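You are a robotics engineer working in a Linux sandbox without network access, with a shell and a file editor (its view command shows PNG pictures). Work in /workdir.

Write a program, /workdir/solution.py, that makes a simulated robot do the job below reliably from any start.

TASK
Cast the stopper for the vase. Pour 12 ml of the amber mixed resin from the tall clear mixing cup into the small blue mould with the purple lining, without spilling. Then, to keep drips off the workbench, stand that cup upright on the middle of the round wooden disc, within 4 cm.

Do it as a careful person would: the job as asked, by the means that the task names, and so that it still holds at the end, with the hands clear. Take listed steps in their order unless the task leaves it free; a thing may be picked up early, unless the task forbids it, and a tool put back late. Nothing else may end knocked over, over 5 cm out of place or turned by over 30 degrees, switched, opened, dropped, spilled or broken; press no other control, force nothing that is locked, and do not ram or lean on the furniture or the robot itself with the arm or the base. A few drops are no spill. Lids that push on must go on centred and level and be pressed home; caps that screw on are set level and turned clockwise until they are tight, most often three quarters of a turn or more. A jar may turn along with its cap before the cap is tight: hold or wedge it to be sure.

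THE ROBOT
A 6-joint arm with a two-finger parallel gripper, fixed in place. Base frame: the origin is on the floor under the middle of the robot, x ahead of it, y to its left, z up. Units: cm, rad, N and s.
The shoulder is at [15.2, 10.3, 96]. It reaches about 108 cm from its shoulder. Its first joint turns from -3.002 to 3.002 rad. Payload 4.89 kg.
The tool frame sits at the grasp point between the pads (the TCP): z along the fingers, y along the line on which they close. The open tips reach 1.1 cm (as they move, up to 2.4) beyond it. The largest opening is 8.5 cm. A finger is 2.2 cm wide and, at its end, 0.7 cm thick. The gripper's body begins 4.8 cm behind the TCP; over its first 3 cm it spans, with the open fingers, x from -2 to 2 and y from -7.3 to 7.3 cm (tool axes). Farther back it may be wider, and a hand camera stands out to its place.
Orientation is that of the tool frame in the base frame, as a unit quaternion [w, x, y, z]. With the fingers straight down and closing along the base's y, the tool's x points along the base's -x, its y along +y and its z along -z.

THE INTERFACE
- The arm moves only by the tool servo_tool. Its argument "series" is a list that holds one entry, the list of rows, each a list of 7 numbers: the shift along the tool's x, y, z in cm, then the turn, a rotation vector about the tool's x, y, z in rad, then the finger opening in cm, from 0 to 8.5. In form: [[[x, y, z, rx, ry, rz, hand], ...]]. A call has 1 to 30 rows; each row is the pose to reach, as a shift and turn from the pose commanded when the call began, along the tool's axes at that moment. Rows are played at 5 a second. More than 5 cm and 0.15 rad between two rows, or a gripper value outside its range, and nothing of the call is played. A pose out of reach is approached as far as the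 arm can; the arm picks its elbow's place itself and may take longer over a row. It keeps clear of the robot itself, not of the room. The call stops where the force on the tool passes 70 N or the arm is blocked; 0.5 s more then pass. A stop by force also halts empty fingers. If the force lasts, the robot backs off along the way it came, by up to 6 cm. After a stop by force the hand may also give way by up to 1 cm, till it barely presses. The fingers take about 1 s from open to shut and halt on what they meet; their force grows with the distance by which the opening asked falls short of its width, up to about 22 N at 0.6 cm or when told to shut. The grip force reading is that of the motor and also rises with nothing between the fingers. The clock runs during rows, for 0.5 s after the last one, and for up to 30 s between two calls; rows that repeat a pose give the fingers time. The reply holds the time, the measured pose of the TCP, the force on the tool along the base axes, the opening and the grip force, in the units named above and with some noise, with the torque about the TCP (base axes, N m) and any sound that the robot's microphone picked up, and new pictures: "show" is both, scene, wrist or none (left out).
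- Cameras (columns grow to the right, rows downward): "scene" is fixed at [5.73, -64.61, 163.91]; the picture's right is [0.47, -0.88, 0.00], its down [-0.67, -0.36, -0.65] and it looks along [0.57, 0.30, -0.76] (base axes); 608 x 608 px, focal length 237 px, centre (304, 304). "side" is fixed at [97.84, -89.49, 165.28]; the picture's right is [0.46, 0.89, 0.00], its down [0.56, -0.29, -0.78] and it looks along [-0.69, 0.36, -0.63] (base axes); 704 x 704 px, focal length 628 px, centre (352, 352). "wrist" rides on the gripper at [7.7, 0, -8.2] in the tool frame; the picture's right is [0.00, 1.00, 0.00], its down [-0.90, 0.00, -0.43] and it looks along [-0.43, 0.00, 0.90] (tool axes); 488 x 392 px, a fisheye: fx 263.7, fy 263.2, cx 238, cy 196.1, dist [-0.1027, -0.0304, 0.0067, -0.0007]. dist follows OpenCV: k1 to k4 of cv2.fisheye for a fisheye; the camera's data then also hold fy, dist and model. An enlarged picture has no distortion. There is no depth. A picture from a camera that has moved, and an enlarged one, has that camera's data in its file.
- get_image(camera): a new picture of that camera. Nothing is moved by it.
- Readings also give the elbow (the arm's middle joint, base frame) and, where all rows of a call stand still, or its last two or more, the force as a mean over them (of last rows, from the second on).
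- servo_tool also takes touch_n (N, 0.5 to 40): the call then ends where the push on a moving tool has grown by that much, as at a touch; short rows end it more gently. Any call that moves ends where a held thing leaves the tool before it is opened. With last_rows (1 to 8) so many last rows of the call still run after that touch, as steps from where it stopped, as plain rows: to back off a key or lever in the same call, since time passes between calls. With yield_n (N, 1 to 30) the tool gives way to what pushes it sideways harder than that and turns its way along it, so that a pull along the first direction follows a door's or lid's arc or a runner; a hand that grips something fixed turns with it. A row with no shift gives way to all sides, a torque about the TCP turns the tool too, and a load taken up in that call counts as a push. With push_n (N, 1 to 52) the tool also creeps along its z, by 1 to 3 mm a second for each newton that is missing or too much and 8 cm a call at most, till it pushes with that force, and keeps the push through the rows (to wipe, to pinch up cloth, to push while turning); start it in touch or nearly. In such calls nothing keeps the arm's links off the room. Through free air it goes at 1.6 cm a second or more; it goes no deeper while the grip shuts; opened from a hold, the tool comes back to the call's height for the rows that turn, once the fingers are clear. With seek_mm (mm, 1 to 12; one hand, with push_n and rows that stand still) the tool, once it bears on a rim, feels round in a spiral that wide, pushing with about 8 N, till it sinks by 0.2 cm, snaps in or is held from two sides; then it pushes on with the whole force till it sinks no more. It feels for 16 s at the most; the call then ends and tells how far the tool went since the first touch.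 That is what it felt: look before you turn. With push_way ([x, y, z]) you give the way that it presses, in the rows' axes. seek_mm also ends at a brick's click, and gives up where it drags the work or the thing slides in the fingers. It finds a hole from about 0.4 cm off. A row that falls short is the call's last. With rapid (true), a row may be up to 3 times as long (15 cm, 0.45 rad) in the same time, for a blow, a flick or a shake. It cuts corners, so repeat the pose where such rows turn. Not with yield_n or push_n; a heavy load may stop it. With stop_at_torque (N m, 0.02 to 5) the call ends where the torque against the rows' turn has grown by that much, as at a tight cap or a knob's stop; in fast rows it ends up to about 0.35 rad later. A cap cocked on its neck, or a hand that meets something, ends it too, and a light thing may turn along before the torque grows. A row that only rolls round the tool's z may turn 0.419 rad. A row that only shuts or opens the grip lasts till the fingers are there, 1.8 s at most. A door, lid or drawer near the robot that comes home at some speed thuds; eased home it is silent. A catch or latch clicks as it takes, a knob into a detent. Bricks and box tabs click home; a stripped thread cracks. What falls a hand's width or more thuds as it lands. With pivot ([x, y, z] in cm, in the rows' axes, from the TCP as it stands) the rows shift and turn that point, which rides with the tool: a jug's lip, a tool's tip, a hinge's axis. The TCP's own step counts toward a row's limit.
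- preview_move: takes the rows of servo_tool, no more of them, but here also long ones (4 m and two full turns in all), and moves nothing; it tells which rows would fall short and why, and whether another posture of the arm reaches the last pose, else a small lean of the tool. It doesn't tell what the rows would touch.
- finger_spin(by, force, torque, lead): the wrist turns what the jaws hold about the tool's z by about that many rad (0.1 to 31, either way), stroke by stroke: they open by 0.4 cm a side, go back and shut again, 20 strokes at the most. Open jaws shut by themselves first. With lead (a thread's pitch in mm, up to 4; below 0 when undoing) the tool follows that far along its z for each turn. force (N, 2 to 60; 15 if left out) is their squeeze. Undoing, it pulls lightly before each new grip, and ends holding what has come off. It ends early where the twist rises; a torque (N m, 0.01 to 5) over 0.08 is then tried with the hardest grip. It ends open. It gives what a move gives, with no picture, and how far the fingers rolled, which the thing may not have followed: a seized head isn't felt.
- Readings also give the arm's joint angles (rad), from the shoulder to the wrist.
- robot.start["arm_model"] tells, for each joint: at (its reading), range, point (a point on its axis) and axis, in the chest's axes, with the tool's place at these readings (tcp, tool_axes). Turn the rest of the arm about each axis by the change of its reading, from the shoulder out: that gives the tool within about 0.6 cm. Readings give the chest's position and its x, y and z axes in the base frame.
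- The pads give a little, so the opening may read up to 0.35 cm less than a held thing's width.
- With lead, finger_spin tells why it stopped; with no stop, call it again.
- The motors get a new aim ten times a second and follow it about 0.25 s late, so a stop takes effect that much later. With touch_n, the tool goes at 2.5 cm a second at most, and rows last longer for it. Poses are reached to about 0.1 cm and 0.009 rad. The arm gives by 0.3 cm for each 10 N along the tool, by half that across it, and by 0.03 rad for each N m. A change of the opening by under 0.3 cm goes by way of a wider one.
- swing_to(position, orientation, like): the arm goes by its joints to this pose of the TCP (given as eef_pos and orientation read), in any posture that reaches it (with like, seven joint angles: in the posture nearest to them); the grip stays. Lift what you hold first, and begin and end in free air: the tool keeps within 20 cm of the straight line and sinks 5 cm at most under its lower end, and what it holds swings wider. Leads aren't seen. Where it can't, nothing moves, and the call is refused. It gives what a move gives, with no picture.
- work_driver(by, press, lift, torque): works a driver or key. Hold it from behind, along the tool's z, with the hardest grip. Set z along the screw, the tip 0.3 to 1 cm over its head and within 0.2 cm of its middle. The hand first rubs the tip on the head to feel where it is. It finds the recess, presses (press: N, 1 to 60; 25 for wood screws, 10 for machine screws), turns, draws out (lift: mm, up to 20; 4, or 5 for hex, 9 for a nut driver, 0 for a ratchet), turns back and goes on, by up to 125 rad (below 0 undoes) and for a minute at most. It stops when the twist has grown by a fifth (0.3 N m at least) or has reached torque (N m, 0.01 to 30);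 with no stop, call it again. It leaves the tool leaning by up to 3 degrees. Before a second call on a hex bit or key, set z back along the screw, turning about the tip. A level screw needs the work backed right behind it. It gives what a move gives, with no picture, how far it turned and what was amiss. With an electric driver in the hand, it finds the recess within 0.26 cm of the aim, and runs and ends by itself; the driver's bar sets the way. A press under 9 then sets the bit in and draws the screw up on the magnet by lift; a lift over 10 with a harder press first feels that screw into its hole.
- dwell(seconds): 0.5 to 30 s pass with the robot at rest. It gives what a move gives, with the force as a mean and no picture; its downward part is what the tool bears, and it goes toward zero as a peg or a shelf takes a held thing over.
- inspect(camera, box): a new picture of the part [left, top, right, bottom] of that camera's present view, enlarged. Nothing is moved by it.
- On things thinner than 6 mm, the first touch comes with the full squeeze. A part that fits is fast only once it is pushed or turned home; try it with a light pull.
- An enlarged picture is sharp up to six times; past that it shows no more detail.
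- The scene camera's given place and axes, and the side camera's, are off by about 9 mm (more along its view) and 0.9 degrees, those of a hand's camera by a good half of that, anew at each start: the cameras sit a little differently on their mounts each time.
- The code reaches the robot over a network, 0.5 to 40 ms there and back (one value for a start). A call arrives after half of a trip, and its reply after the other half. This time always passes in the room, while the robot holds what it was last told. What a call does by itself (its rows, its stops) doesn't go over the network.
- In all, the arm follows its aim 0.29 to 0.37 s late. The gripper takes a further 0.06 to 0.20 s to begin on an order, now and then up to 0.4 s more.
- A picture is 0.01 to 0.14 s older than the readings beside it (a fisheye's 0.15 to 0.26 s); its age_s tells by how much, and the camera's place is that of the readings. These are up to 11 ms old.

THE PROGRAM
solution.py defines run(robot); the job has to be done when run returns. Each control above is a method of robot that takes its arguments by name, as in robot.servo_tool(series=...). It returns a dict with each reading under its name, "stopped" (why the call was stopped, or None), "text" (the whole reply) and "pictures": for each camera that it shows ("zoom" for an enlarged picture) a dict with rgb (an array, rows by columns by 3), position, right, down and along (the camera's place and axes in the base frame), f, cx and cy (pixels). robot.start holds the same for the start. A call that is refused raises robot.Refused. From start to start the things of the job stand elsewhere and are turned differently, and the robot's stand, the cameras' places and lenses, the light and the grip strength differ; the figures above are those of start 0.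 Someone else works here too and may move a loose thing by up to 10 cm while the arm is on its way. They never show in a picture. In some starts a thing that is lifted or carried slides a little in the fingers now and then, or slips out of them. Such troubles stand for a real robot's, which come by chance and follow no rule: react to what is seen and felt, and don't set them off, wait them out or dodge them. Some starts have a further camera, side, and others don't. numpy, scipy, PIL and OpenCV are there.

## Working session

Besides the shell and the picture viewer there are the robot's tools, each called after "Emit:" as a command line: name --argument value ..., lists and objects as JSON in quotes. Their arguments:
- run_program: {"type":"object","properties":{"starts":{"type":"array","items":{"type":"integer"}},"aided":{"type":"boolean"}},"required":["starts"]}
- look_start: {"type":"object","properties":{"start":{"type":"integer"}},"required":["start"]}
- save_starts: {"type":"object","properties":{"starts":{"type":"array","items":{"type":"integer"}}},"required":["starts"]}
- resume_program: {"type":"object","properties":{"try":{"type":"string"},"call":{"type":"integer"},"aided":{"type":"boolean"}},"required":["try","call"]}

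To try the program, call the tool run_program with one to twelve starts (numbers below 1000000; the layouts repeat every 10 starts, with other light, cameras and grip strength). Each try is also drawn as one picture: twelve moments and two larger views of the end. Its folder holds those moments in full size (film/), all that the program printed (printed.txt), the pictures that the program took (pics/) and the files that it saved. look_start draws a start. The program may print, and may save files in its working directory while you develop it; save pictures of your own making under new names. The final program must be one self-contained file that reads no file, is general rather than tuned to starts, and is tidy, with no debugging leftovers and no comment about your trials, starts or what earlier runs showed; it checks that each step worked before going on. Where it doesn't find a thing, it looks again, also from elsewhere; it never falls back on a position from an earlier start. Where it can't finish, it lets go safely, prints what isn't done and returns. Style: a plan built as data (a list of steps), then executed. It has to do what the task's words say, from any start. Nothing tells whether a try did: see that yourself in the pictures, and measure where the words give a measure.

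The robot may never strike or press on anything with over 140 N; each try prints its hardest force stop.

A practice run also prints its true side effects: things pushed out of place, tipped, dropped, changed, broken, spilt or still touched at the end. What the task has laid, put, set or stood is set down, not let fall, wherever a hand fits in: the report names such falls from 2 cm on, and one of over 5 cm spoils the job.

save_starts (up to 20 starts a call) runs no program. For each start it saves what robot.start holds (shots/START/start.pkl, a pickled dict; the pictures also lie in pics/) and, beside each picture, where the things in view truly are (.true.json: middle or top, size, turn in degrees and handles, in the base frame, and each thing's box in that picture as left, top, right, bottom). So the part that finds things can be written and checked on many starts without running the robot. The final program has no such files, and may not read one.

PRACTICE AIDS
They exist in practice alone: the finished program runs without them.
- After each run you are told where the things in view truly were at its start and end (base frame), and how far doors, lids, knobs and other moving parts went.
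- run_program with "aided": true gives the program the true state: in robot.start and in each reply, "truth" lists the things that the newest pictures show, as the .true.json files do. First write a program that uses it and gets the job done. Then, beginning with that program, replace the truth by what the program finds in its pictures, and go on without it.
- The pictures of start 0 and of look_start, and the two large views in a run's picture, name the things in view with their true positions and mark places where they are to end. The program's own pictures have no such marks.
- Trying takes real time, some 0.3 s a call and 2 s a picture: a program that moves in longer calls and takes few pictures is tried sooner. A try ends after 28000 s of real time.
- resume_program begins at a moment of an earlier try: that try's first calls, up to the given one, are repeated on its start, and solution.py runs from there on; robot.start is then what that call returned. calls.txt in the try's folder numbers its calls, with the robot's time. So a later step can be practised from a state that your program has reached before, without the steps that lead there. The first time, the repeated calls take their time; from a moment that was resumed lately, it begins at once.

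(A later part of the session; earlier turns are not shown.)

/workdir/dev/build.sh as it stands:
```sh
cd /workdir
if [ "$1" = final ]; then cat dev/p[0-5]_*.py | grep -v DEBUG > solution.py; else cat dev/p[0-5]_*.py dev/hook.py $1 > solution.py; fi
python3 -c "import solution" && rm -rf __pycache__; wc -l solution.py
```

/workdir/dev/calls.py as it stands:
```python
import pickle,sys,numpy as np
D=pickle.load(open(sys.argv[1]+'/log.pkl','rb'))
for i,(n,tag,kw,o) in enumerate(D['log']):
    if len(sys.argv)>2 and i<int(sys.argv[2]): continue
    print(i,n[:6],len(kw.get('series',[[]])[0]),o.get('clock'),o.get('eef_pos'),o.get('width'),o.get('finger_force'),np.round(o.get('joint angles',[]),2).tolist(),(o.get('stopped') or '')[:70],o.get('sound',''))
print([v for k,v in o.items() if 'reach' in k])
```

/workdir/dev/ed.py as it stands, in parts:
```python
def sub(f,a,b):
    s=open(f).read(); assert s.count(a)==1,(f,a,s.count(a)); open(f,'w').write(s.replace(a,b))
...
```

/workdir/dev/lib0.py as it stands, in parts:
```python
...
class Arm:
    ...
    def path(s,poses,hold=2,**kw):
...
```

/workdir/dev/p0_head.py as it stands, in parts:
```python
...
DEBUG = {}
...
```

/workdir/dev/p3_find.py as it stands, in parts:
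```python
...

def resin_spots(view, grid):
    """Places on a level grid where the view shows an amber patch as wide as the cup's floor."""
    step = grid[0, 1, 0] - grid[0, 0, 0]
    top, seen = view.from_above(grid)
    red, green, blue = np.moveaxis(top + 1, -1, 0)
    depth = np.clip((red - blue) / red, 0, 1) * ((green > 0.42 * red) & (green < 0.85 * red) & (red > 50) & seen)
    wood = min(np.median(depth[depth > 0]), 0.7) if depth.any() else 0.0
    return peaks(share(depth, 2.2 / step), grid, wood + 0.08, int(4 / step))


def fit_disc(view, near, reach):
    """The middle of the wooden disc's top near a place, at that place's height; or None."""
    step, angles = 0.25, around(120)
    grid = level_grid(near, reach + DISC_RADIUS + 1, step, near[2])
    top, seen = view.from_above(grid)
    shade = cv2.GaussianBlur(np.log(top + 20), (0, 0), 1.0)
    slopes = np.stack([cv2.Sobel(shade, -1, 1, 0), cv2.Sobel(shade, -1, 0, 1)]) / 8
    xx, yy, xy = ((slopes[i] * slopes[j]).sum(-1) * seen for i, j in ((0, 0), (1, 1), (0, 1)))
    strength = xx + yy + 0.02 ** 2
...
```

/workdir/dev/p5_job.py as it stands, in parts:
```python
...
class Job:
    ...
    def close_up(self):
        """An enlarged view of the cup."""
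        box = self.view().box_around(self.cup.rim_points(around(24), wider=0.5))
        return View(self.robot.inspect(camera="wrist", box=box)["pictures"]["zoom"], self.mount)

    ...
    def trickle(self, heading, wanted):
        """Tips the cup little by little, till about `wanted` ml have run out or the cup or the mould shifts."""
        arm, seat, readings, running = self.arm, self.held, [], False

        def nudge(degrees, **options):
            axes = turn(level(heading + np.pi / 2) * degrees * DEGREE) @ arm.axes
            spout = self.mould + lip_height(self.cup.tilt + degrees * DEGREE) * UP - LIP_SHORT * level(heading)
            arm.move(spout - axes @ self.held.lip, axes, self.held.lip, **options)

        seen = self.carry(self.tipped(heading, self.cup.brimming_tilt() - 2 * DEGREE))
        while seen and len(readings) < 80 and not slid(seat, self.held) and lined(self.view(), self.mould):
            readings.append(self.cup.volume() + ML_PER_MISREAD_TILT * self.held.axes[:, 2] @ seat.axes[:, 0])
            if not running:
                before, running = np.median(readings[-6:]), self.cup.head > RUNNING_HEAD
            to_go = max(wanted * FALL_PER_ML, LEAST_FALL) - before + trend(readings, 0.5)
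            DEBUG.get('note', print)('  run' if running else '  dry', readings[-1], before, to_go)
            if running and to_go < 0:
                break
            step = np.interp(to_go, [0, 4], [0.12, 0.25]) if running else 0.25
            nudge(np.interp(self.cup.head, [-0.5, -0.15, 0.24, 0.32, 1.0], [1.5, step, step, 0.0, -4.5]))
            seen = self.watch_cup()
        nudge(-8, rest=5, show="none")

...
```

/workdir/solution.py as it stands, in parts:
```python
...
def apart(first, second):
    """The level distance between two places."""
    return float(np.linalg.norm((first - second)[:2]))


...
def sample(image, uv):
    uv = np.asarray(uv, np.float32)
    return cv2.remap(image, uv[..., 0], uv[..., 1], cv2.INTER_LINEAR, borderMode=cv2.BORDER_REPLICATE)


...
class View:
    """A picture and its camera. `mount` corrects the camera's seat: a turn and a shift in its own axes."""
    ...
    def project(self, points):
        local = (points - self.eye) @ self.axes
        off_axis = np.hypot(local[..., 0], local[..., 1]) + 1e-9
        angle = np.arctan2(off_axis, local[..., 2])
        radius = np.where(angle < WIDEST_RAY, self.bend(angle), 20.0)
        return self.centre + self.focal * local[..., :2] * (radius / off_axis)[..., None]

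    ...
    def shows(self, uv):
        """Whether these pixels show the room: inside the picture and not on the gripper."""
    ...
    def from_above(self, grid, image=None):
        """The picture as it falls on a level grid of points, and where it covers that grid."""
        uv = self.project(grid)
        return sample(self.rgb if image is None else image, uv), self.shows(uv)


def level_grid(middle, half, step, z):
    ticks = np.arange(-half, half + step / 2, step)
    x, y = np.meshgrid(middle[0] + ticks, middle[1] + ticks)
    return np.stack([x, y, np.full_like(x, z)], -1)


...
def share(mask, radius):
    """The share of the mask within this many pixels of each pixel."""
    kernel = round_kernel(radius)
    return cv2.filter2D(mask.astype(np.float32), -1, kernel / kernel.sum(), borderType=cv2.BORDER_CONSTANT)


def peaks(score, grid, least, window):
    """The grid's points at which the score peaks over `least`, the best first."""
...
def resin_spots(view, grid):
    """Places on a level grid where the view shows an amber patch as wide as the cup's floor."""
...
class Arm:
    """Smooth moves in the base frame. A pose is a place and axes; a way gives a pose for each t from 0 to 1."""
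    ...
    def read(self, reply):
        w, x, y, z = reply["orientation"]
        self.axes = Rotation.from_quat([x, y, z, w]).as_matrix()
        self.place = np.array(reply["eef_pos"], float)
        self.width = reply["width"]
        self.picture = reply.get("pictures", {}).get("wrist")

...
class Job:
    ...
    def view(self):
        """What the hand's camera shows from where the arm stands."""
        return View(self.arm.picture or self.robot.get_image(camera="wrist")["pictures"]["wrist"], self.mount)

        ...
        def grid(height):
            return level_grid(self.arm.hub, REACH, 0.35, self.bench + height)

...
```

View /workdir/runs/015_start34/film.png

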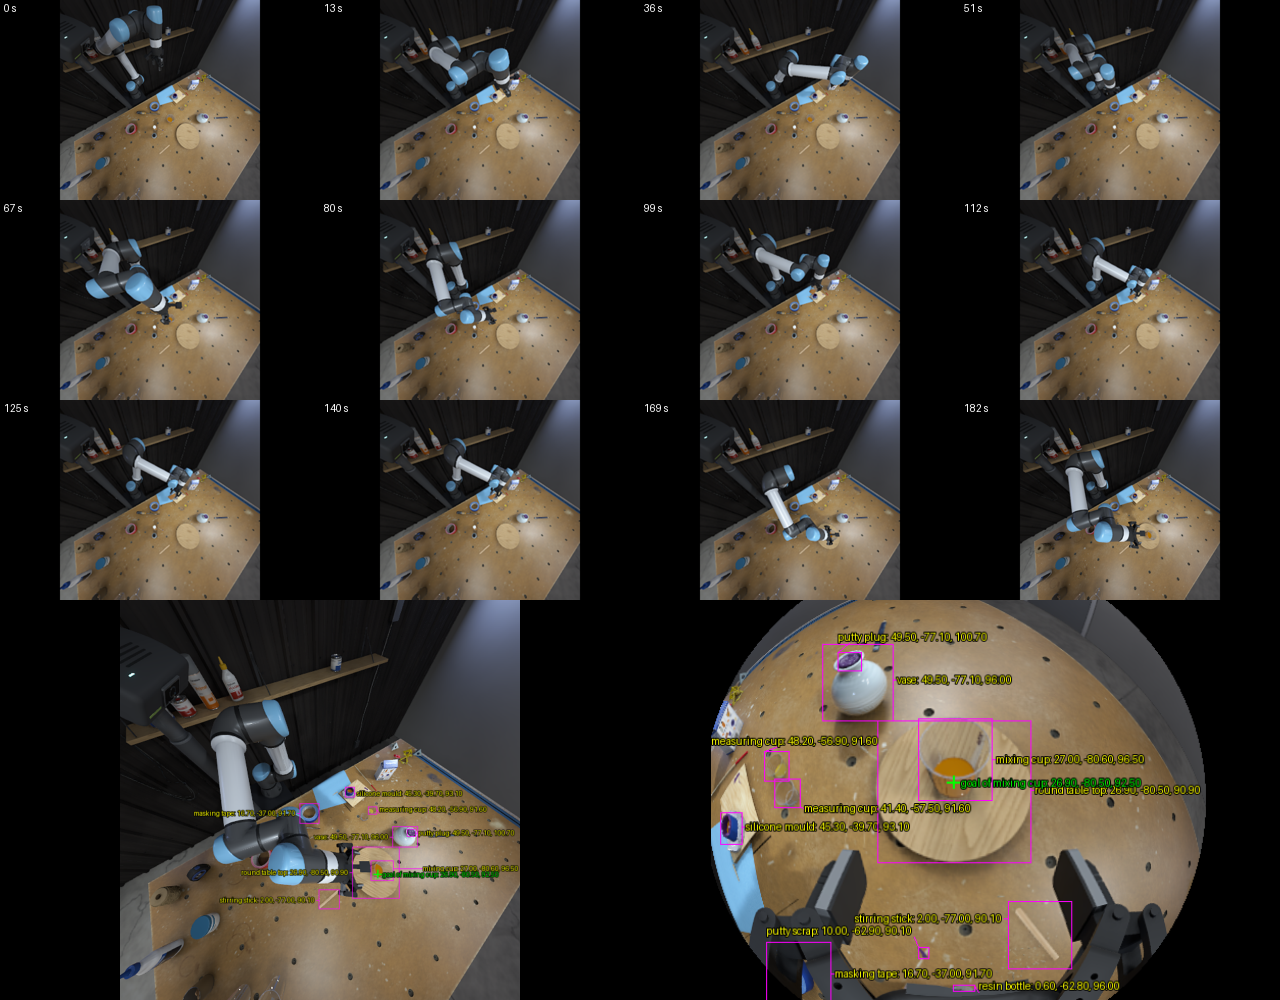

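```bash
cd /workdir && head -8 runs/015_start34/log.txt | cut -c1-250; python3 dev/calls.py runs/015_start34 | head -55 | cut -c1-220; head -5 runs/015_start44/log.txt | cut -c1-200;  python3 dev/calls.py runs/015_start44 | head -24 | cut -c1-220; ls runs/015_start34/pics | head -20; for d in runs/01[345]*; do echo $d $(ls $d/pics | grep -c side); done
```

```text
find the mould and the disc #5 17.2 8.53  arm 30.35 
find the cup with the resin #41 71.7 8.53 tilt 0.01 V 30.06 head -8.130 arm 34.98 [ 22.28 -59.1  100.13]
true up the hand's camera #43 75.5 8.53 tilt 0.01 V 30.06 head -8.130 arm 0.23 [ 22.28 -59.1  100.13]
pick up the cup #50 93.9 6.78 tilt 0.20 V 38.25 head -7.797 arm 0.37 [ 2.08  0.08 -1.86]
gauge #56 101.9 6.78 tilt 50.46 V 39.80 head -2.285 arm 50.29 [ 2.01  0.16 -1.88] 0.0 [ 45.33 -39.88  94.84]
  dry #58 106.2 6.78 tilt 70.00 V 34.98 head -0.080 arm 70.22 [ 2.05  0.12 -1.91] 37.54 37.54 12.24
  dry #59 107.5 6.78 tilt 69.70 V 35.44 head -0.100 arm 70.54 [ 2.04  0.12 -1.93] 37.14 37.34 12.16
  dry #60 109.0 6.78 tilt 69.93 V 35.11 head -0.085 arm 70.92 [ 2.05  0.12 -1.91] 36.59 37.14 11.8
0 start 0 0.0 [32.21, -21.63, 128.58] 8.53 0.1 [-1.09, -0.34, 0.0, 1.47, 1.13, 1.57, -1.09]  
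1 previe 10 None None None None []  
2 servo_ 23 7.5 [36.62, -35.81, 126.5] 8.53 0.1 [-1.21, 0.05, 0.0, 1.16, 1.03, 1.46, 0.5]  
3 servo_ 23 12.7 [36.7, -51.97, 124.28] 8.53 0.0 [-1.42, 0.07, 0.0, 1.35, 1.61, 1.18, 2.06]  
4 previe 10 None None None None []  
5 servo_ 16 17.2 [42.26, -43.44, 109.15] 8.53 0.1 [-1.22, 0.16, 0.0, 1.52, 1.58, 1.34, 1.12]  
6 previe 10 None None None None []  
7 servo_ 11 20.1 [61.11, -34.28, 112.5] 8.53 0.1 [-0.82, 0.4, 0.0, 1.11, 1.39, 1.44, 0.87]  
8 previe 10 None None None None []  
9 servo_ 23 27.4 [36.82, -52.01, 124.68] 8.53 0.1 [-1.42, 0.07, 0.0, 1.34, 1.61, 1.18, 2.06]  
10 previe 10 None None None None []  
11 previe 10 None None None None []  
12 previe 10 None None None None []  
13 previe 10 None None None None []  
14 servo_ 11 30.4 [20.04, -40.57, 124.32] 8.53 0.2 [-1.77, -0.11, 0.0, 1.41, 1.04, 1.21, 0.93]  
15 previe 10 None None None None []  
16 servo_ 21 36.0 [59.46, -50.38, 112.61] 8.53 0.1 [-0.99, 0.62, 0.0, 0.78, 1.32, 1.42, 1.07]  
17 previe 10 None None None None []  
18 previe 10 None None None None []  
19 previe 10 None None None None []  
20 previe 10 None None None None []  
21 previe 10 None None None None []  
22 previe 10 None None None None []  
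23 previe 10 None None None None []  
24 previe 10 None None None None []  
25 previe 10 None None None None []  
26 previe 10 None None None None []  
27 previe 10 None None None None []  
28 servo_ 16 39.9 [27.77, -60.22, 112.67] 8.53 0.1 [-1.5, 0.29, 0.0, 1.29, 1.59, 1.4, 1.66]  
29 servo_ 16 43.3 [-0.42, -54.2, 112.59] 8.53 0.0 [-2.0, 0.01, 0.0, 1.64, 1.76, 1.44, 2.25]  
30 previe 10 None None None None []  
31 servo_ 15 47.0 [12.01, -44.31, 112.66] 8.53 0.1 [-1.84, -0.17, 0.0, 1.76, 1.56, 1.4, 1.32]  
32 servo_ 15 50.6 [18.99, -32.31, 112.77] 8.53 0.1 [-1.64, -0.34, 0.0, 1.86, 1.37, 1.5, 0.43]  
33 previe 10 None None None None []  
34 servo_ 17 54.6 [50.68, -36.46, 124.44] 8.53 0.0 [-1.09, 0.01, 0.0, 1.41, 1.61, 1.18, 2.04]  
35 previe 10 None None None None []  
36 servo_ 15 59.0 [74.86, -33.39, 112.64] 8.53 0.1 [-0.68, 0.68, 0.0, 0.7, 1.35, 1.39, 1.44]  
37 previe 10 None None None None []  
38 servo_ 16 62.8 [47.18, -54.45, 118.67] 8.53 0.2 [-1.23, 0.36, 0.0, 1.07, 1.48, 1.27, 1.74]  
39 servo_ 16 66.6 [16.17, -58.88, 124.29] 8.53 0.2 [-1.79, 0.06, 0.0, 1.36, 1.61, 1.18, 2.05]  
40 previe 10 None None None None []  
41 servo_ 18 71.7 [17.4, -63.07, 112.67] 8.53 0.2 [-1.66, 0.37, 0.0, 1.15, 1.41, 1.44, 0.87]  
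42 previe 10 None None None None []  
43 servo_ 15 75.5 [22.63, -59.09, 108.83] 8.53 0.1 [-1.82, 0.14, 0.0, 1.74, 1.89, 0.79, 1.58]  
44 previe 2 None None None None []  
45 servo_ 8 82.5 [21.84, -59.34, 101.84] 8.53 0.0 [-1.83, 0.21, 0.0, 1.86, 2.06, 0.78, 1.56]  
46 servo_ 7 86.0 [21.77, -59.46, 96.38] 8.53 0.1 [-1.83, 0.29, 0.0, 1.92, 2.19, 0.78, 1.56]  
47 servo_ 3 87.4 [21.68, -59.38, 96.38] 8.53 0.0 [-1.83, 0.28, 0.0, 1.92, 2.2, 0.78, 1.57]  
48 servo_ 3 89.2 [21.61, -59.33, 96.46] 6.78 11.1 [-1.83, 0.28, 0.0, 1.93, 2.2, 0.78, 1.56]  
49 servo_ 4 90.9 [21.7, -59.25, 97.58] 6.78 10.5 [-1.83, 0.26, 0.0, 1.92, 2.18, 0.78, 1.57]  
50 servo_ 11 93.9 [21.74, -59.34, 111.4] 6.78 9.9 [-1.83, 0.13, 0.0, 1.68, 1.8, 0.79, 1.56]  
51 previe 5 None None None None []  
52 previe 1 None None None None []  
53 servo_ 20 98.7 [40.83, -39.95, 111.86] 6.78 10.7 [-1.11, 0.05, 0.0, 1.58, 1.64, 1.57, 1.96]  
54 previe 5 None None None None []  
find the mould and the disc #5 17.1 8.52  arm 29.89 
find the cup with the resin #13 36.8 8.52 tilt 0.01 V 37.32 head -7.846 arm 35.42 [ 22.51 -59.03  99.33]
true up the hand's camera #15 41.2 8.52 tilt 0.01 V 37.32 head -7.846 arm 0.12 [ 22.51 -59.03  99.33]
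pick up the cup #22 60.0 6.77 tilt 0.38 V 40.02 head -7.717 arm 0.15 [ 2.04  0.11 -1.82]
gauge #29 69.6 6.5 tilt 50.51 V 40.07 head -2.270 arm 53.66 [ 2.47  0.2  -1.94] 0.0 [ 45.39 -39.85  94.98]
0 start 0 0.0 [15.83, -53.73, 124.39] 8.52 0.0 [-1.64, 0.12, 0.0, 1.18, 1.3, 1.57, -1.64]  
1 previe 10 None None None None []  
2 servo_ 23 7.2 [25.18, -53.21, 124.32] 8.52 0.0 [-1.49, 0.31, 0.0, 0.9, 1.0, 1.52, 0.24]  
3 servo_ 23 12.5 [34.51, -50.85, 124.39] 8.52 0.1 [-1.46, 0.02, 0.0, 1.4, 1.61, 1.18, 2.05]  
4 previe 10 None None None None []  
5 servo_ 16 17.1 [42.59, -44.51, 109.13] 8.52 0.0 [-1.22, 0.19, 0.0, 1.49, 1.56, 1.33, 1.12]  
6 previe 10 None None None None []  
7 servo_ 11 20.1 [61.03, -34.78, 112.67] 8.52 0.1 [-0.82, 0.4, 0.0, 1.11, 1.4, 1.44, 0.87]  
8 previe 10 None None None None []  
9 servo_ 24 28.0 [34.5, -50.98, 124.48] 8.52 0.0 [-1.46, 0.02, 0.0, 1.39, 1.61, 1.18, 2.05]  
10 previe 10 None None None None []  
11 servo_ 11 31.7 [14.27, -56.67, 124.42] 8.52 0.1 [-1.83, -0.0, 0.0, 1.42, 1.6, 1.18, 2.03]  
12 previe 10 None None None None []  
13 servo_ 18 36.8 [17.41, -63.84, 112.68] 8.52 0.1 [-1.65, 0.39, 0.0, 1.12, 1.4, 1.44, 0.87]  
14 previe 10 None None None None []  
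15 servo_ 17 41.2 [22.91, -59.14, 108.85] 8.52 0.1 [-1.8, 0.09, 0.0, 1.84, 2.13, 0.8, 1.84]  
16 previe 2 None None None None []  
17 servo_ 8 48.3 [21.55, -59.26, 102.13] 8.52 0.1 [-1.83, 0.17, 0.0, 1.95, 2.28, 0.8, 1.8]  
18 servo_ 7 51.9 [21.78, -59.3, 96.56] 8.52 0.1 [-1.83, 0.25, 0.0, 2.01, 2.43, 0.8, 1.81]  
19 servo_ 3 53.4 [21.51, -59.3, 96.57] 8.52 0.1 [-1.83, 0.25, 0.0, 2.02, 2.44, 0.79, 1.8]  
20 servo_ 3 55.1 [21.5, -59.26, 96.63] 6.77 11.3 [-1.83, 0.25, 0.0, 2.02, 2.44, 0.79, 1.8]  
21 servo_ 4 56.9 [21.57, -59.33, 97.72] 6.77 10.7 [-1.83, 0.23, 0.0, 2.0, 2.4, 0.8, 1.8]  
22 servo_ 11 60.0 [21.45, -59.17, 111.6] 6.77 10.6 [-1.83, 0.07, 0.0, 1.79, 2.02, 0.8, 1.8]  
23 previe 5 None None None None []  
000_scene.json
000_scene.png
000_side.json
000_side.png
000_wrist.json
000_wrist.png
004_wrist.json
004_wrist.png
007_wrist.json
007_wrist.png
009_wrist.json
009_wrist.png
012_wrist.json
012_wrist.png
018_wrist.json
018_wrist.png
020_wrist.json
020_wrist.png
034_wrist.json
034_wrist.png
runs/013_start24 2
runs/013_start29 2
runs/014_start30 2
runs/014_start31 2
runs/014_start32 2
runs/014_start33 2
runs/014_start35 2
runs/014_start36 2
runs/014_start37 2
runs/014_start38 2
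runs/015_start34 2
runs/015_start39 2
runs/015_start40 2
runs/015_start41 2
runs/015_start42 2
runs/015_start43 2
runs/015_start44 2
runs/015_start45 2
runs/015_start46 2
runs/015_start47 2
runs/015_start48 2
runs/015_start49 2
```

```bash
cd /workdir && cat > dev/t_34.py <<'E'
import sys, pickle, numpy as np, cv2
sys.path.insert(0,'/workdir')
import solution as S
L=pickle.load(open(sys.argv[1]+'/log.pkl','rb'))['log']
hub=S.Arm(type('R',(),{'start':L[0][3]})).hub
ims=[]
for i in map(int,sys.argv[2:]):
    p=L[i][3]['pictures']['wrist']; v=S.View(p)
    sp=S.resin_spots(v,S.level_grid(hub,S.REACH,0.35,91.4))
    print(i,np.round(sp,1).tolist()[:6])
    im=np.ascontiguousarray(p['rgb'][...,::-1]).astype(np.uint8)
    for k,s in enumerate(sp[:6]):
        u=v.project(s); cv2.circle(im,(int(u[0]),int(u[1])),14,(0,255,0),1); cv2.putText(im,str(k),(int(u[0])+14,int(u[1])),0,0.5,(0,255,0))
    cv2.putText(im,str(i),(5,20),0,0.7,(255,255,255)); ims.append(im)
while len(ims)%3: ims.append(ims[0]*0)
cv2.imwrite('pics/a.png',np.vstack([np.hstack(ims[i:i+3]) for i in range(0,len(ims),3)]))
E
python3 dev/t_34.py runs/015_start34 3 14 31 32 34 39
```

```text
3 [[62.0, -28.3, 91.4]]
14 [[62.4, -45.1, 91.4], [1.8, -59.5, 91.4], [22.1, -26.9, 91.4]]Traceback (most recent call last):
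  File "/workdir/dev/t_34.py", line 8, in <module>
    p=L[i][3]['pictures']['wrist']; v=S.View(p)
      ~~~~~~~~~~~~~~~~~~~^^^^^^^^^
KeyError: 'wrist'
```

View /workdir/pics/a.png

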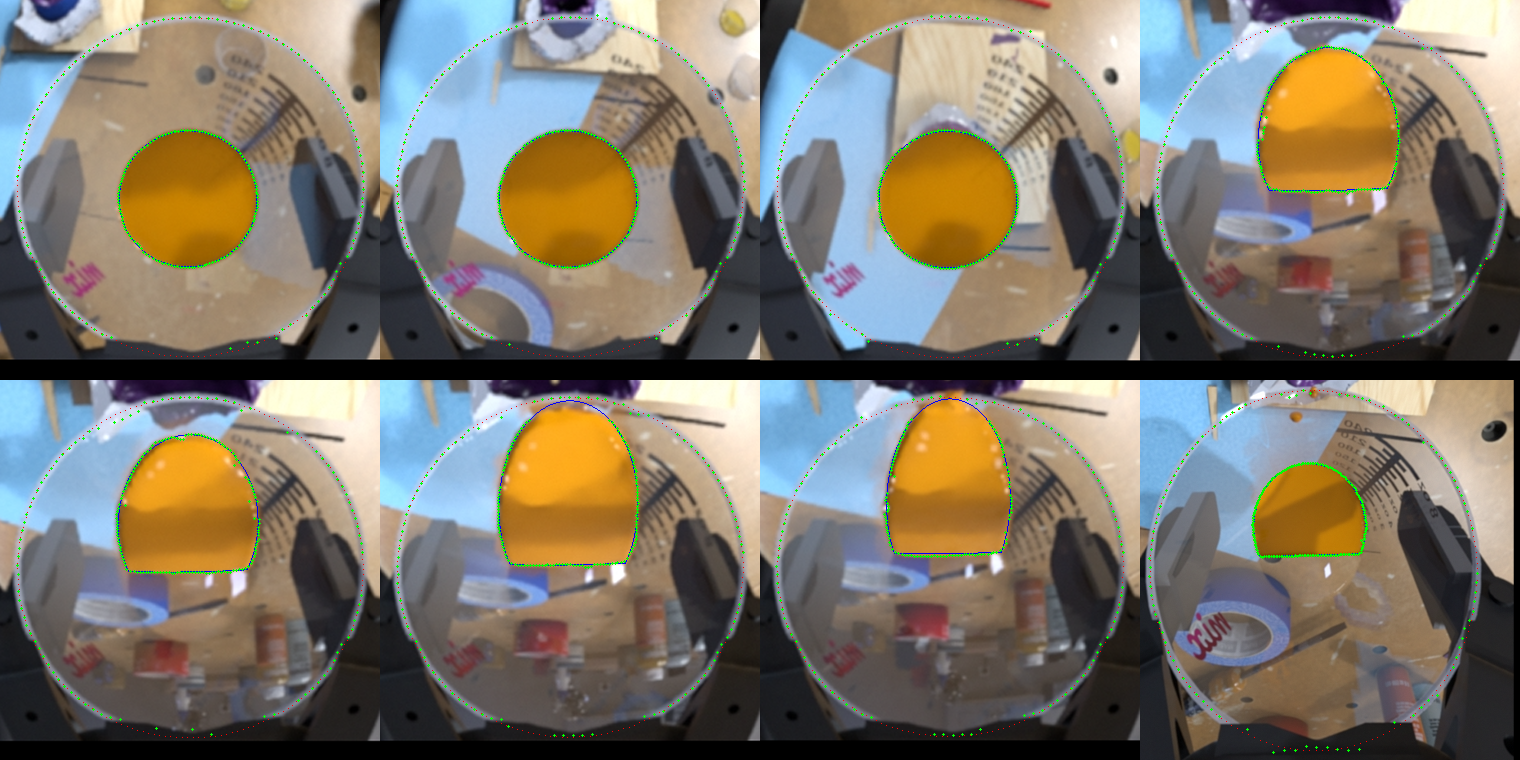

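```bash
cd /workdir && python3 dev/t_34.py runs/015_start34 3 14 29 32 34 39
```

```text
3 [[62.0, -28.3, 91.4]]
14 [[62.4, -45.1, 91.4], [1.8, -59.5, 91.4], [22.1, -26.9, 91.4]]
29 [[21.8, -60.2, 91.4]]
32 [[4.6, -57.0, 91.4]]
34 [[61.0, -26.2, 91.4], [78.1, -28.3, 91.4]]
39 [[22.5, -59.5, 91.4], [63.1, -45.8, 91.4], [45.2, -75.2, 91.4]]
```

View /workdir/pics/a.png

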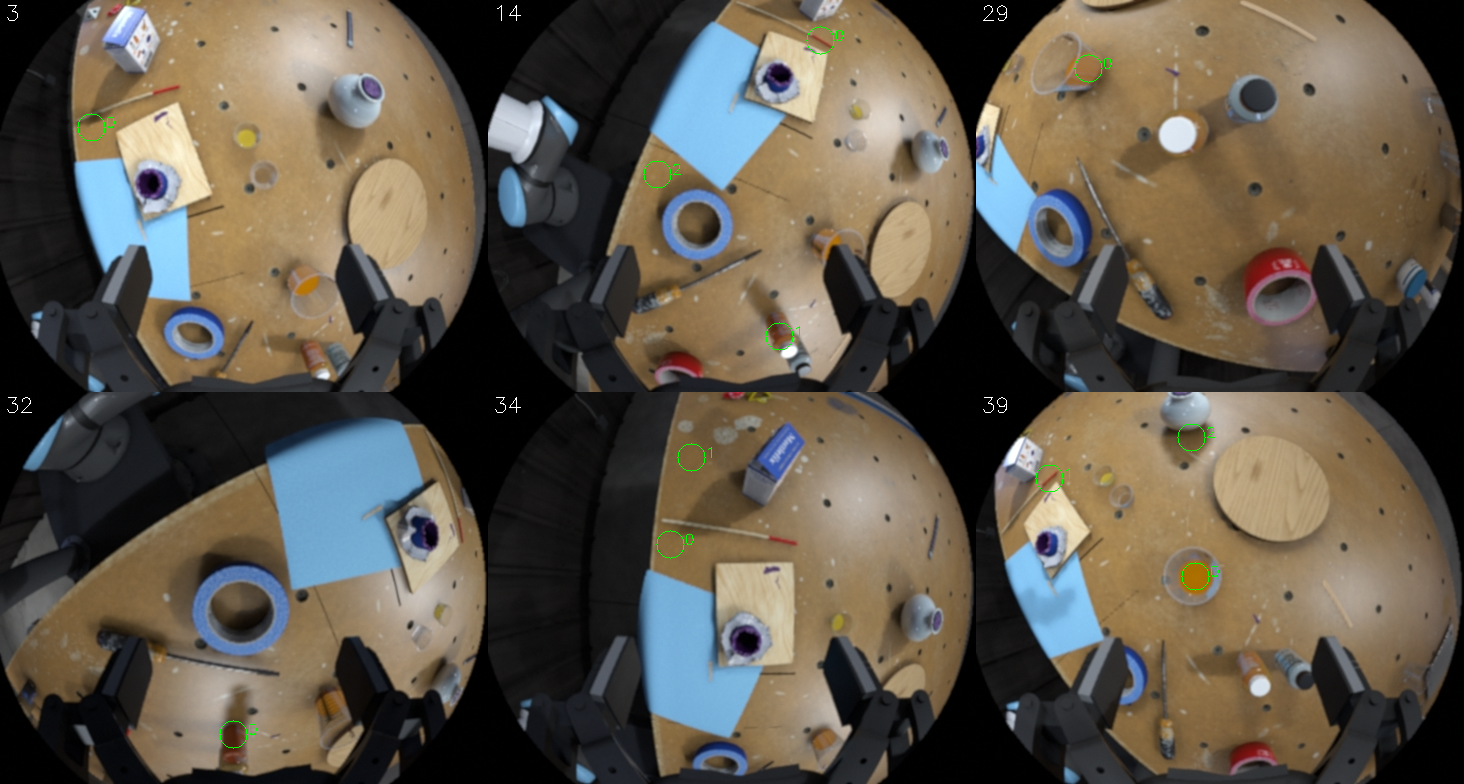

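```bash
cd /workdir && ls shots/*/pics | grep -c side.png; ls shots | wc -l; cat > dev/t_spots.py <<'E'
import sys, pickle, glob, numpy as np, cv2
sys.path.insert(0,'/workdir')
import solution as S
TRUE={0:(24.9,-56.7),1:(28.3,-53.0),2:(73.1,29.3),3:(25.5,-59.0),4:(21.7,-59.2),5:(64.1,28.1),6:(33.5,-54.1),7:(29.9,-53.4),8:(71.0,25.6),9:(24.1,-56.1)}
data=[]
for d in sorted(glob.glob('runs/01[2-9]*')):
    try: L=pickle.load(open(d+'/log.pkl','rb'))['log']
    except Exception as e: print(d,e); continue
    t=np.array([*TRUE[int(d[-1])],91.4]); hub=S.Arm(type('R',(),{'start':L[0][3]})).hub
    for i,(n,_,kw,o) in enumerate(L):
        if o.get('width',9)<8:
            print(d,'gripped off true by',np.round(np.array(o['eef_pos'])[:2]-t[:2],1)); break
        for cam,p in o.get('pictures',{}).items():
            if cam=='wrist' and p['position'][2]>118: data.append((d,i,p,t,hub))
pickle.dump(data,open('dev/spots.pkl','wb')); print(len(data))
E
python3 dev/t_spots.py
```

```text
20
20
runs/012_start22 gripped off true by [ 0.1 -0.1]
runs/012_start24 gripped off true by [-0.2 -0. ]
runs/012_start26 gripped off true by [-0.  -0.2]
runs/012_start28 gripped off true by [0. 0.]
runs/013_start24 gripped off true by [-0.1 -0.1]
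runs/013_start29 gripped off true by [-0.1 -0.1]
runs/014_start30 gripped off true by [-0.2 -0.1]
runs/014_start31 gripped off true by [-0.1 -0.1]
runs/014_start32 gripped off true by [ 0.1 -0.1]
runs/014_start33 gripped off true by [-0.1  0. ]
runs/014_start35 gripped off true by [ 0.1 -0. ]
runs/014_start36 gripped off true by [-0.1 -0.2]
runs/014_start37 gripped off true by [-0.1 -0.1]
runs/014_start38 gripped off true by [ 0.2 -0.1]
runs/015_start34 gripped off true by [-0.1 -0.1]
runs/015_start39 gripped off true by [-0.2 -0.1]
runs/015_start40 gripped off true by [-0.1 -0.1]
runs/015_start41 gripped off true by [-0. -0.]
runs/015_start42 gripped off true by [ 0.1 -0.2]
runs/015_start43 gripped off true by [-0.1  0.1]
runs/015_start44 gripped off true by [-0.2 -0.1]
runs/015_start45 gripped off true by [-0.  -0.1]
runs/015_start46 gripped off true by [ 0.  -0.2]
runs/015_start47 gripped off true by [0.1 0. ]
runs/015_start48 gripped off true by [ 0.1 -0.1]
runs/015_start49 gripped off true by [ 0.  -0.1]
155
```

```bash
cd /workdir && cat > dev/t_spots2.py <<'E'
import sys, pickle, numpy as np, cv2
sys.path.insert(0,'/workdir')
import solution as S
from solution import share, peaks
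data=pickle.load(open('dev/spots.pkl','rb'))
def alt(thr, wide=7):
  def f(view, grid):
    step = grid[0, 1, 0] - grid[0, 0, 0]
    top, seen = view.from_above(grid)
    red, green, blue = np.moveaxis(top + 1, -1, 0)
    warm = (green > 0.5 * red) & (green < 0.95 * red) & (blue < green) & (red > 50) & seen
    depth = (2 - (1.5*green + blue) / red) * warm
    around_it = share(depth, wide / step) / np.maximum(share(warm, wide / step), 0.01)
    return peaks(share(depth, 2.0 / step) - around_it, grid, thr, int(4 / step))
  return f
def alt2(thr, wide=7, k=1.5, r=2.2):
  def f(view, grid):
    step = grid[0, 1, 0] - grid[0, 0, 0]
    top, seen = view.from_above(grid)
    red, green, blue = np.moveaxis(top + 1, -1, 0)
    warm = (green > 0.5 * red) & (green < 0.95 * red) & (blue < green) & (red > 50) & seen
    depth = (1 + k - (k*green + blue) / red) * warm
    wood = share(depth, wide / step) / np.maximum(share(warm, wide / step), 0.01)
    return peaks(share((depth - wood) * warm, r / step), grid, thr, int(4 / step))
  return f
for name,f in [('old',S.resin_spots),('alt .08',alt(.08)),('alt2 .08',alt2(.08)),('alt2 .11',alt2(.11)),('alt2 k3 .14',alt2(.14,k=3)),('alt2 w10 .11',alt2(.11,wide=10))]:
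    ranks=[];false=0;err=[]
    for d,i,p,t,hub in data:
        v=S.View(p); sp=f(v,S.level_grid(hub,S.REACH,0.35,91.4))
        ok=[S.apart(s,t)<3.5 for s in sp]
        false+=sum(not o for o in ok[:3])
        if v.shows(v.project(t)):
            ranks.append(ok.index(True) if any(ok) else 9)
            if any(ok) and S.apart(v.eye,t)<6: err.append(S.apart(sp[ok.index(True)],t))
    print(name,np.bincount(np.minimum(ranks,9)),'false',false,'err',np.mean(err).round(2),np.max(err).round(2))
E
time python3 dev/t_spots2.py
```

```text
old [116   1   0   0   0   0   0   0   0   9] false 196 err 0.52 1.26
alt .08 [114   8   0   2   0   0   0   0   0   2] false 339 err 0.56 1.29
alt2 .08 [115   8   1   1   1] false 335 err 0.54 1.49
alt2 .11 [115   8   1   1   0   0   0   0   0   1] false 321 err 0.54 1.49
alt2 k3 .14 [115  10   1] false 327 err 0.53 1.49
alt2 w10 .11 [116   7   0   0   1   0   0   0   1   1] false 334 err 0.49 1.55
real	1m53.177s
user	1m44.833s
sys	0m11.062s
```

```bash
cd /workdir && cat > dev/t_spots2.py <<'E'
import sys, pickle, numpy as np, cv2
sys.path.insert(0,'/workdir')
import solution as S
from solution import share, peaks
data=pickle.load(open('dev/spots.pkl','rb'))
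pre=[]
for d,i,p,t,hub in data:
    v=S.View(p); g=S.level_grid(v.eye,55,0.35,91.4); pre.append((d,i,v,t,g,*v.from_above(g)))
def alt2(thr, wide=7, k=1.5, r=2.2, lo=0.5, cap=9, hi=0.95):
  def f(grid, top, seen):
    step = grid[0, 1, 0] - grid[0, 0, 0]
    red, green, blue = np.moveaxis(top + 1, -1, 0)
    warm = (green > lo * red) & (green < hi * red) & (blue < green) & (red > 50) & seen
    depth = (1 + k - (k*green + blue) / red) * warm
    wood = share(depth, wide / step) / np.maximum(share(warm, wide / step), 0.01)
    return peaks(share(np.minimum(depth - wood,cap) * warm, r / step), grid, thr, int(4 / step))
  return f
for kw in [dict(thr=.08,k=0),dict(thr=.1,k=0.7),dict(thr=.12,k=1.5,lo=0.55),dict(thr=.12,k=1.5,lo=0.58),dict(thr=.12,k=1.5,r=2.7),dict(thr=.12,k=1.5,r=2.7,lo=.55),dict(thr=.1,k=1.5,r=2.7,cap=.4),dict(thr=.14,k=3,r=2.7,lo=.55),dict(thr=.14,k=3,r=2.7,lo=.55,wide=10)]:
    f=alt2(**kw); ranks=[];false=0;err=[];bad=[]
    for d,i,v,t,g,top,seen in pre:
        sp=f(g,top,seen)
        ok=[S.apart(s,t)<3.5 for s in sp]
        false+=sum(not o for o in ok[:3])
        if v.shows(v.project(t)):
            ranks.append(ok.index(True) if any(ok) else 9)
            if ranks[-1]: bad.append((d[-2:],i,np.round(sp[0][:2]).astype(int).tolist() if sp else None))
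            if any(ok) and S.apart(v.eye,t)<6: err.append(S.apart(sp[ok.index(True)],t))
    print(kw,np.bincount(np.minimum(ranks,9)),'false',false,'err',np.mean(err).round(2),np.max(err).round(2),bad[:9])
E
time python3 dev/t_spots2.py
```

```text
{'thr': 0.08, 'k': 0} [122   1   0   0   0   0   0   0   0   3] false 297 err 0.47 1.22 [('28', 0, [41, 2]), ('29', 11, [43, -56]), ('34', 9, [49, -57]), ('49', 5, [55, -39])]
{'thr': 0.1, 'k': 0.7} [120   3   0   0   0   0   0   0   0   3] false 297 err 0.48 1.22 [('22', 0, [64, 5]), ('28', 0, [41, 2]), ('29', 11, None), ('38', 0, [61, 5]), ('46', 0, [13, -58]), ('49', 5, [41, -50])]
{'thr': 0.12, 'k': 1.5, 'lo': 0.55} [121   2   1   0   0   0   0   0   0   2] false 295 err 0.49 1.22 [('22', 0, [62, 4]), ('28', 0, [41, 2]), ('29', 11, None), ('30', 0, [12, -59]), ('49', 5, [41, -50])]
{'thr': 0.12, 'k': 1.5, 'lo': 0.58} [122   1   1   0   0   0   0   0   0   2] false 294 err 0.49 1.22 [('28', 0, [41, 2]), ('29', 11, None), ('30', 0, [12, -59]), ('49', 5, [41, -50])]
{'thr': 0.12, 'k': 1.5, 'r': 2.7} [121   1   0   0   0   0   0   0   0   4] false 256 err 0.51 1.49 [('22', 0, [64, 4]), ('28', 0, [40, 2]), ('29', 11, None), ('34', 9, [62, -46]), ('49', 5, [42, -50])]
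{'thr': 0.12, 'k': 1.5, 'r': 2.7, 'lo': 0.55} [121   1   0   0   0   0   0   0   0   4] false 238 err 0.51 1.49 [('22', 0, [62, 4]), ('28', 0, [40, 2]), ('29', 11, None), ('34', 9, [47, -72]), ('49', 5, [42, -50])]
{'thr': 0.1, 'k': 1.5, 'r': 2.7, 'cap': 0.4} [121   1   0   0   0   1   0   0   0   3] false 299 err 0.51 1.49 [('22', 0, [65, 5]), ('28', 0, [40, 2]), ('29', 11, None), ('34', 9, [62, -46]), ('49', 5, [42, -50])]
{'thr': 0.14, 'k': 3, 'r': 2.7, 'lo': 0.55} [121   1   1   0   1   0   0   0   0   2] false 296 err 0.51 1.49 [('22', 0, [62, 4]), ('28', 0, [40, 2]), ('29', 11, None), ('34', 9, [62, -46]), ('49', 5, [42, -50])]
{'thr': 0.14, 'k': 3, 'r': 2.7, 'lo': 0.55, 'wide': 10} [120   1   1   0   0   0   1   0   0   3] false 327 err 0.52 1.49 [('22', 0, [65, 5]), ('28', 0, [40, 2]), ('29', 11, [44, -66]), ('34', 9, [62, -46]), ('45', 0, [65, 3]), ('49', 5, [42, -50])]
real	0m34.231s
user	0m32.981s
sys	0m1.633s
```

```bash
cd /workdir && cp solution.py dev/sol_015.py && cat dev/ed.py && python3 - <<'E'
import re
p='/workdir/dev/p3_find.py'; s=open(p).read()
a=s.index('def resin_spots'); b=s.index('def fit_disc')
s=s[:a]+'''def resin_spots(view, grid):
    """Places on a level grid where the view shows a patch as wide as the cup's floor, more amber than the wood round it."""
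    step = grid[0, 1, 0] - grid[0, 0, 0]
    top, seen = view.from_above(grid)
    red, green, blue = np.moveaxis(top + 1, -1, 0)
    warm = (green > 0.54 * red) & (green < 0.95 * red) & (blue < green) & (red > 50) & seen
    depth = (1.5 - (1.5 * green + blue) / red) * warm
    wood = share(depth, 7 / step) / (share(warm, 7 / step) + 0.15)
    return peaks(share((depth - wood) * warm, 2.2 / step), grid, 0.12, int(4 / step))


'''+s[b:]
open(p,'w').write(s)
E
sh dev/build.sh; cat > dev/t_spots3.py <<'E'
import sys, pickle, glob, numpy as np, cv2
sys.path.insert(0,'/workdir'); sys.path.insert(0,'/workdir/dev')
import solution as S, sol_015 as O
data=pickle.load(open('dev/spots.pkl','rb'))
ranks=[]; gr=[]
for d,i,p,t,hub in data:
    v=S.View(p)
    if v.shows(v.project(t)):
        ok=[S.apart(s,t)<3.5 for s in S.resin_spots(v,S.level_grid(v.eye,55,0.35,91.4))]
        ranks.append(ok.index(True) if any(ok) else 9)
    if S.apart(v.eye,t)<5:
        c=S.sample(cv2.GaussianBlur(v.rgb,(0,0),3),v.project(t[None,None]))[0,0]; gr.append(c[1]/c[0])
print(np.bincount(ranks), 'g/r of resin',np.min(gr),np.max(gr))
TRUE={0:(24.9,-56.7),1:(28.3,-53.0),2:(73.1,29.3),3:(25.5,-59.0),4:(21.7,-59.2),5:(64.1,28.1),6:(33.5,-54.1),7:(29.9,-53.4),8:(71.0,25.6),9:(24.1,-56.1)}
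DISC={0:(31.2,-82.6),1:(24.7,-79.9),2:(98.7,12.0),3:(25.7,-88.4),4:(26.9,-80.5),5:(95.2,10.7),6:(29.8,-81.6),7:(26.8,-83.1),8:(99.9,14.6),9:(20.1,-89.1)}
for d in sorted(glob.glob('runs/01[3-9]*')):
    L=pickle.load(open(d+'/log.pkl','rb')); out=[]
    for i,(n,_,kw,o) in enumerate(L['log']):
        p=o.get('pictures',{}).get('wrist')
        if p is None or o.get('width',0)<8: continue
        for t in (np.array([*TRUE[int(d[-1])],91.4]),np.array([*DISC[int(d[-1])],93.2])):
            if S.apart(np.array(o['eef_pos']),t)<2.5:
                v=S.View(p,L['mount']); g=S.level_grid(t+[0.7,0.4,0],7 if t[2]>92 else 16,0.25,t[2])
                out.append('/'.join('%.1f'%(S.apart(sp[0],t) if sp else 99) for sp in (O.resin_spots(v,g),S.resin_spots(v,g))))
    print(d,*out)
E
python3 dev/t_spots3.py
```

```text
def sub(f,a,b):
    s=open(f).read(); assert s.count(a)==1,(f,a,s.count(a)); open(f,'w').write(s.replace(a,b))
def between(f,a,z,b):
    s=open(f).read(); assert s.count(a)==1,(f,a,s.count(a)); i=s.index(a); j=s.index(z,i+1); open(f,'w').write(s[:i]+b+s[j:])
1141 solution.py
[120   3   0   0   0   0   0   0   0   3] g/r of resin 0.6072433 0.6983331
runs/013_start24 0.4/0.2 0.6/0.4 0.4/0.7 0.5/0.7 0.3/0.6 0.4/0.3
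runs/013_start29 0.5/0.5 0.3/0.6 0.3/0.6 0.6/0.8 0.6/0.8 0.3/0.6 0.3/0.3
runs/014_start30 0.3/0.5 0.6/0.5 0.6/0.6 0.6/0.7 0.6/0.6 0.2/0.4 0.7/0.4
runs/014_start31 0.1/0.5 0.2/0.4 0.6/0.5 0.7/0.6 0.6/0.4 0.5/0.5
runs/014_start32 0.5/0.5 0.4/0.5 0.4/0.6 0.6/0.7 0.6/0.7 0.6/0.5 0.4/0.3
runs/014_start33 0.2/0.4 0.4/0.4 0.6/0.7 0.5/0.7 0.4/0.5 0.3/0.2
runs/014_start35 0.4/0.4 0.4/0.4 0.4/0.6 0.6/0.7 0.8/0.7 0.3/0.6 0.4/0.5
runs/014_start36 0.3/0.5 0.3/0.5 0.6/0.5 0.7/0.7 0.6/0.7 0.5/0.2 0.3/0.2
runs/014_start37 0.4/0.6 0.3/0.5 0.7/0.7 0.7/0.7 0.5/0.6 0.2/0.2
runs/014_start38 0.5/0.5 0.5/0.5 0.7/0.7 0.6/0.7 0.7/0.7 0.4/0.4 0.5/0.5
runs/015_start34 0.1/0.1 0.4/0.6 0.4/0.7 0.4/0.7 0.3/0.6 0.1/0.2
runs/015_start39 0.3/0.5 0.3/0.5 0.3/0.4 0.7/0.5 0.7/0.5 0.4/0.3 0.6/0.6
runs/015_start40 0.3/0.3 0.5/0.5 0.6/0.4 0.7/0.7 0.7/0.7 0.5/0.5 0.3/0.2
runs/015_start41 0.3/0.5 0.2/0.4 0.7/0.7 0.7/0.7 0.6/0.6 0.3/0.2
runs/015_start42 0.4/0.5 0.1/0.5 0.4/0.4 0.6/0.7 0.6/0.7 0.4/0.4 0.4/0.3
runs/015_start43 0.2/0.2 0.3/0.5 0.5/0.6 0.6/0.6 0.4/0.5 0.2/0.2
runs/015_start44 0.3/0.3 0.6/0.4 0.6/0.6 0.5/0.6 0.5/0.5 0.3/0.5
runs/015_start45 0.3/0.3 0.3/0.2 0.5/0.4 0.6/0.7 0.6/0.7 0.6/0.4 0.3/0.3
runs/015_start46 0.4/0.5 0.3/0.4 0.6/0.7 0.6/0.7 0.3/0.5 0.3/0.2
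runs/015_start47 0.3/0.5 0.3/0.4 0.5/0.5 0.7/0.7 0.7/0.7 0.3/0.5 0.2/0.2
runs/015_start48 0.4/0.5 0.4/0.6 0.6/0.8 0.3/0.7 0.3/0.4 0.4/0.4
runs/015_start49 0.4/0.4 0.4/0.4 0.6/0.7 0.6/0.7 0.5/0.5 0.3/0.4
```

```bash
cd /workdir && python3 - <<'E'
import sys; sys.path.insert(0,'dev')
from ed import *
sub('dev/p3_find.py','green > 0.54 * red','green > 0.5 * red')
sub('dev/p5_job.py','step = np.interp(to_go, [0, 4], [0.12, 0.25]) if running else 0.25','step = np.interp(to_go, [3, 6], [0.1, 0.25]) if running else 0.25')
sub('dev/p5_job.py',"            if running and to_go < 0:\n","            self.close_up() # DEBUG\n            if running and to_go < 0:\n")
E
sh dev/build.sh; df -h /workdir | tail -1; du -sh runs
```

```text
1142 solution.py
/dev/vda        252G  3.5G   78G   5% /
1.9G	runs
```

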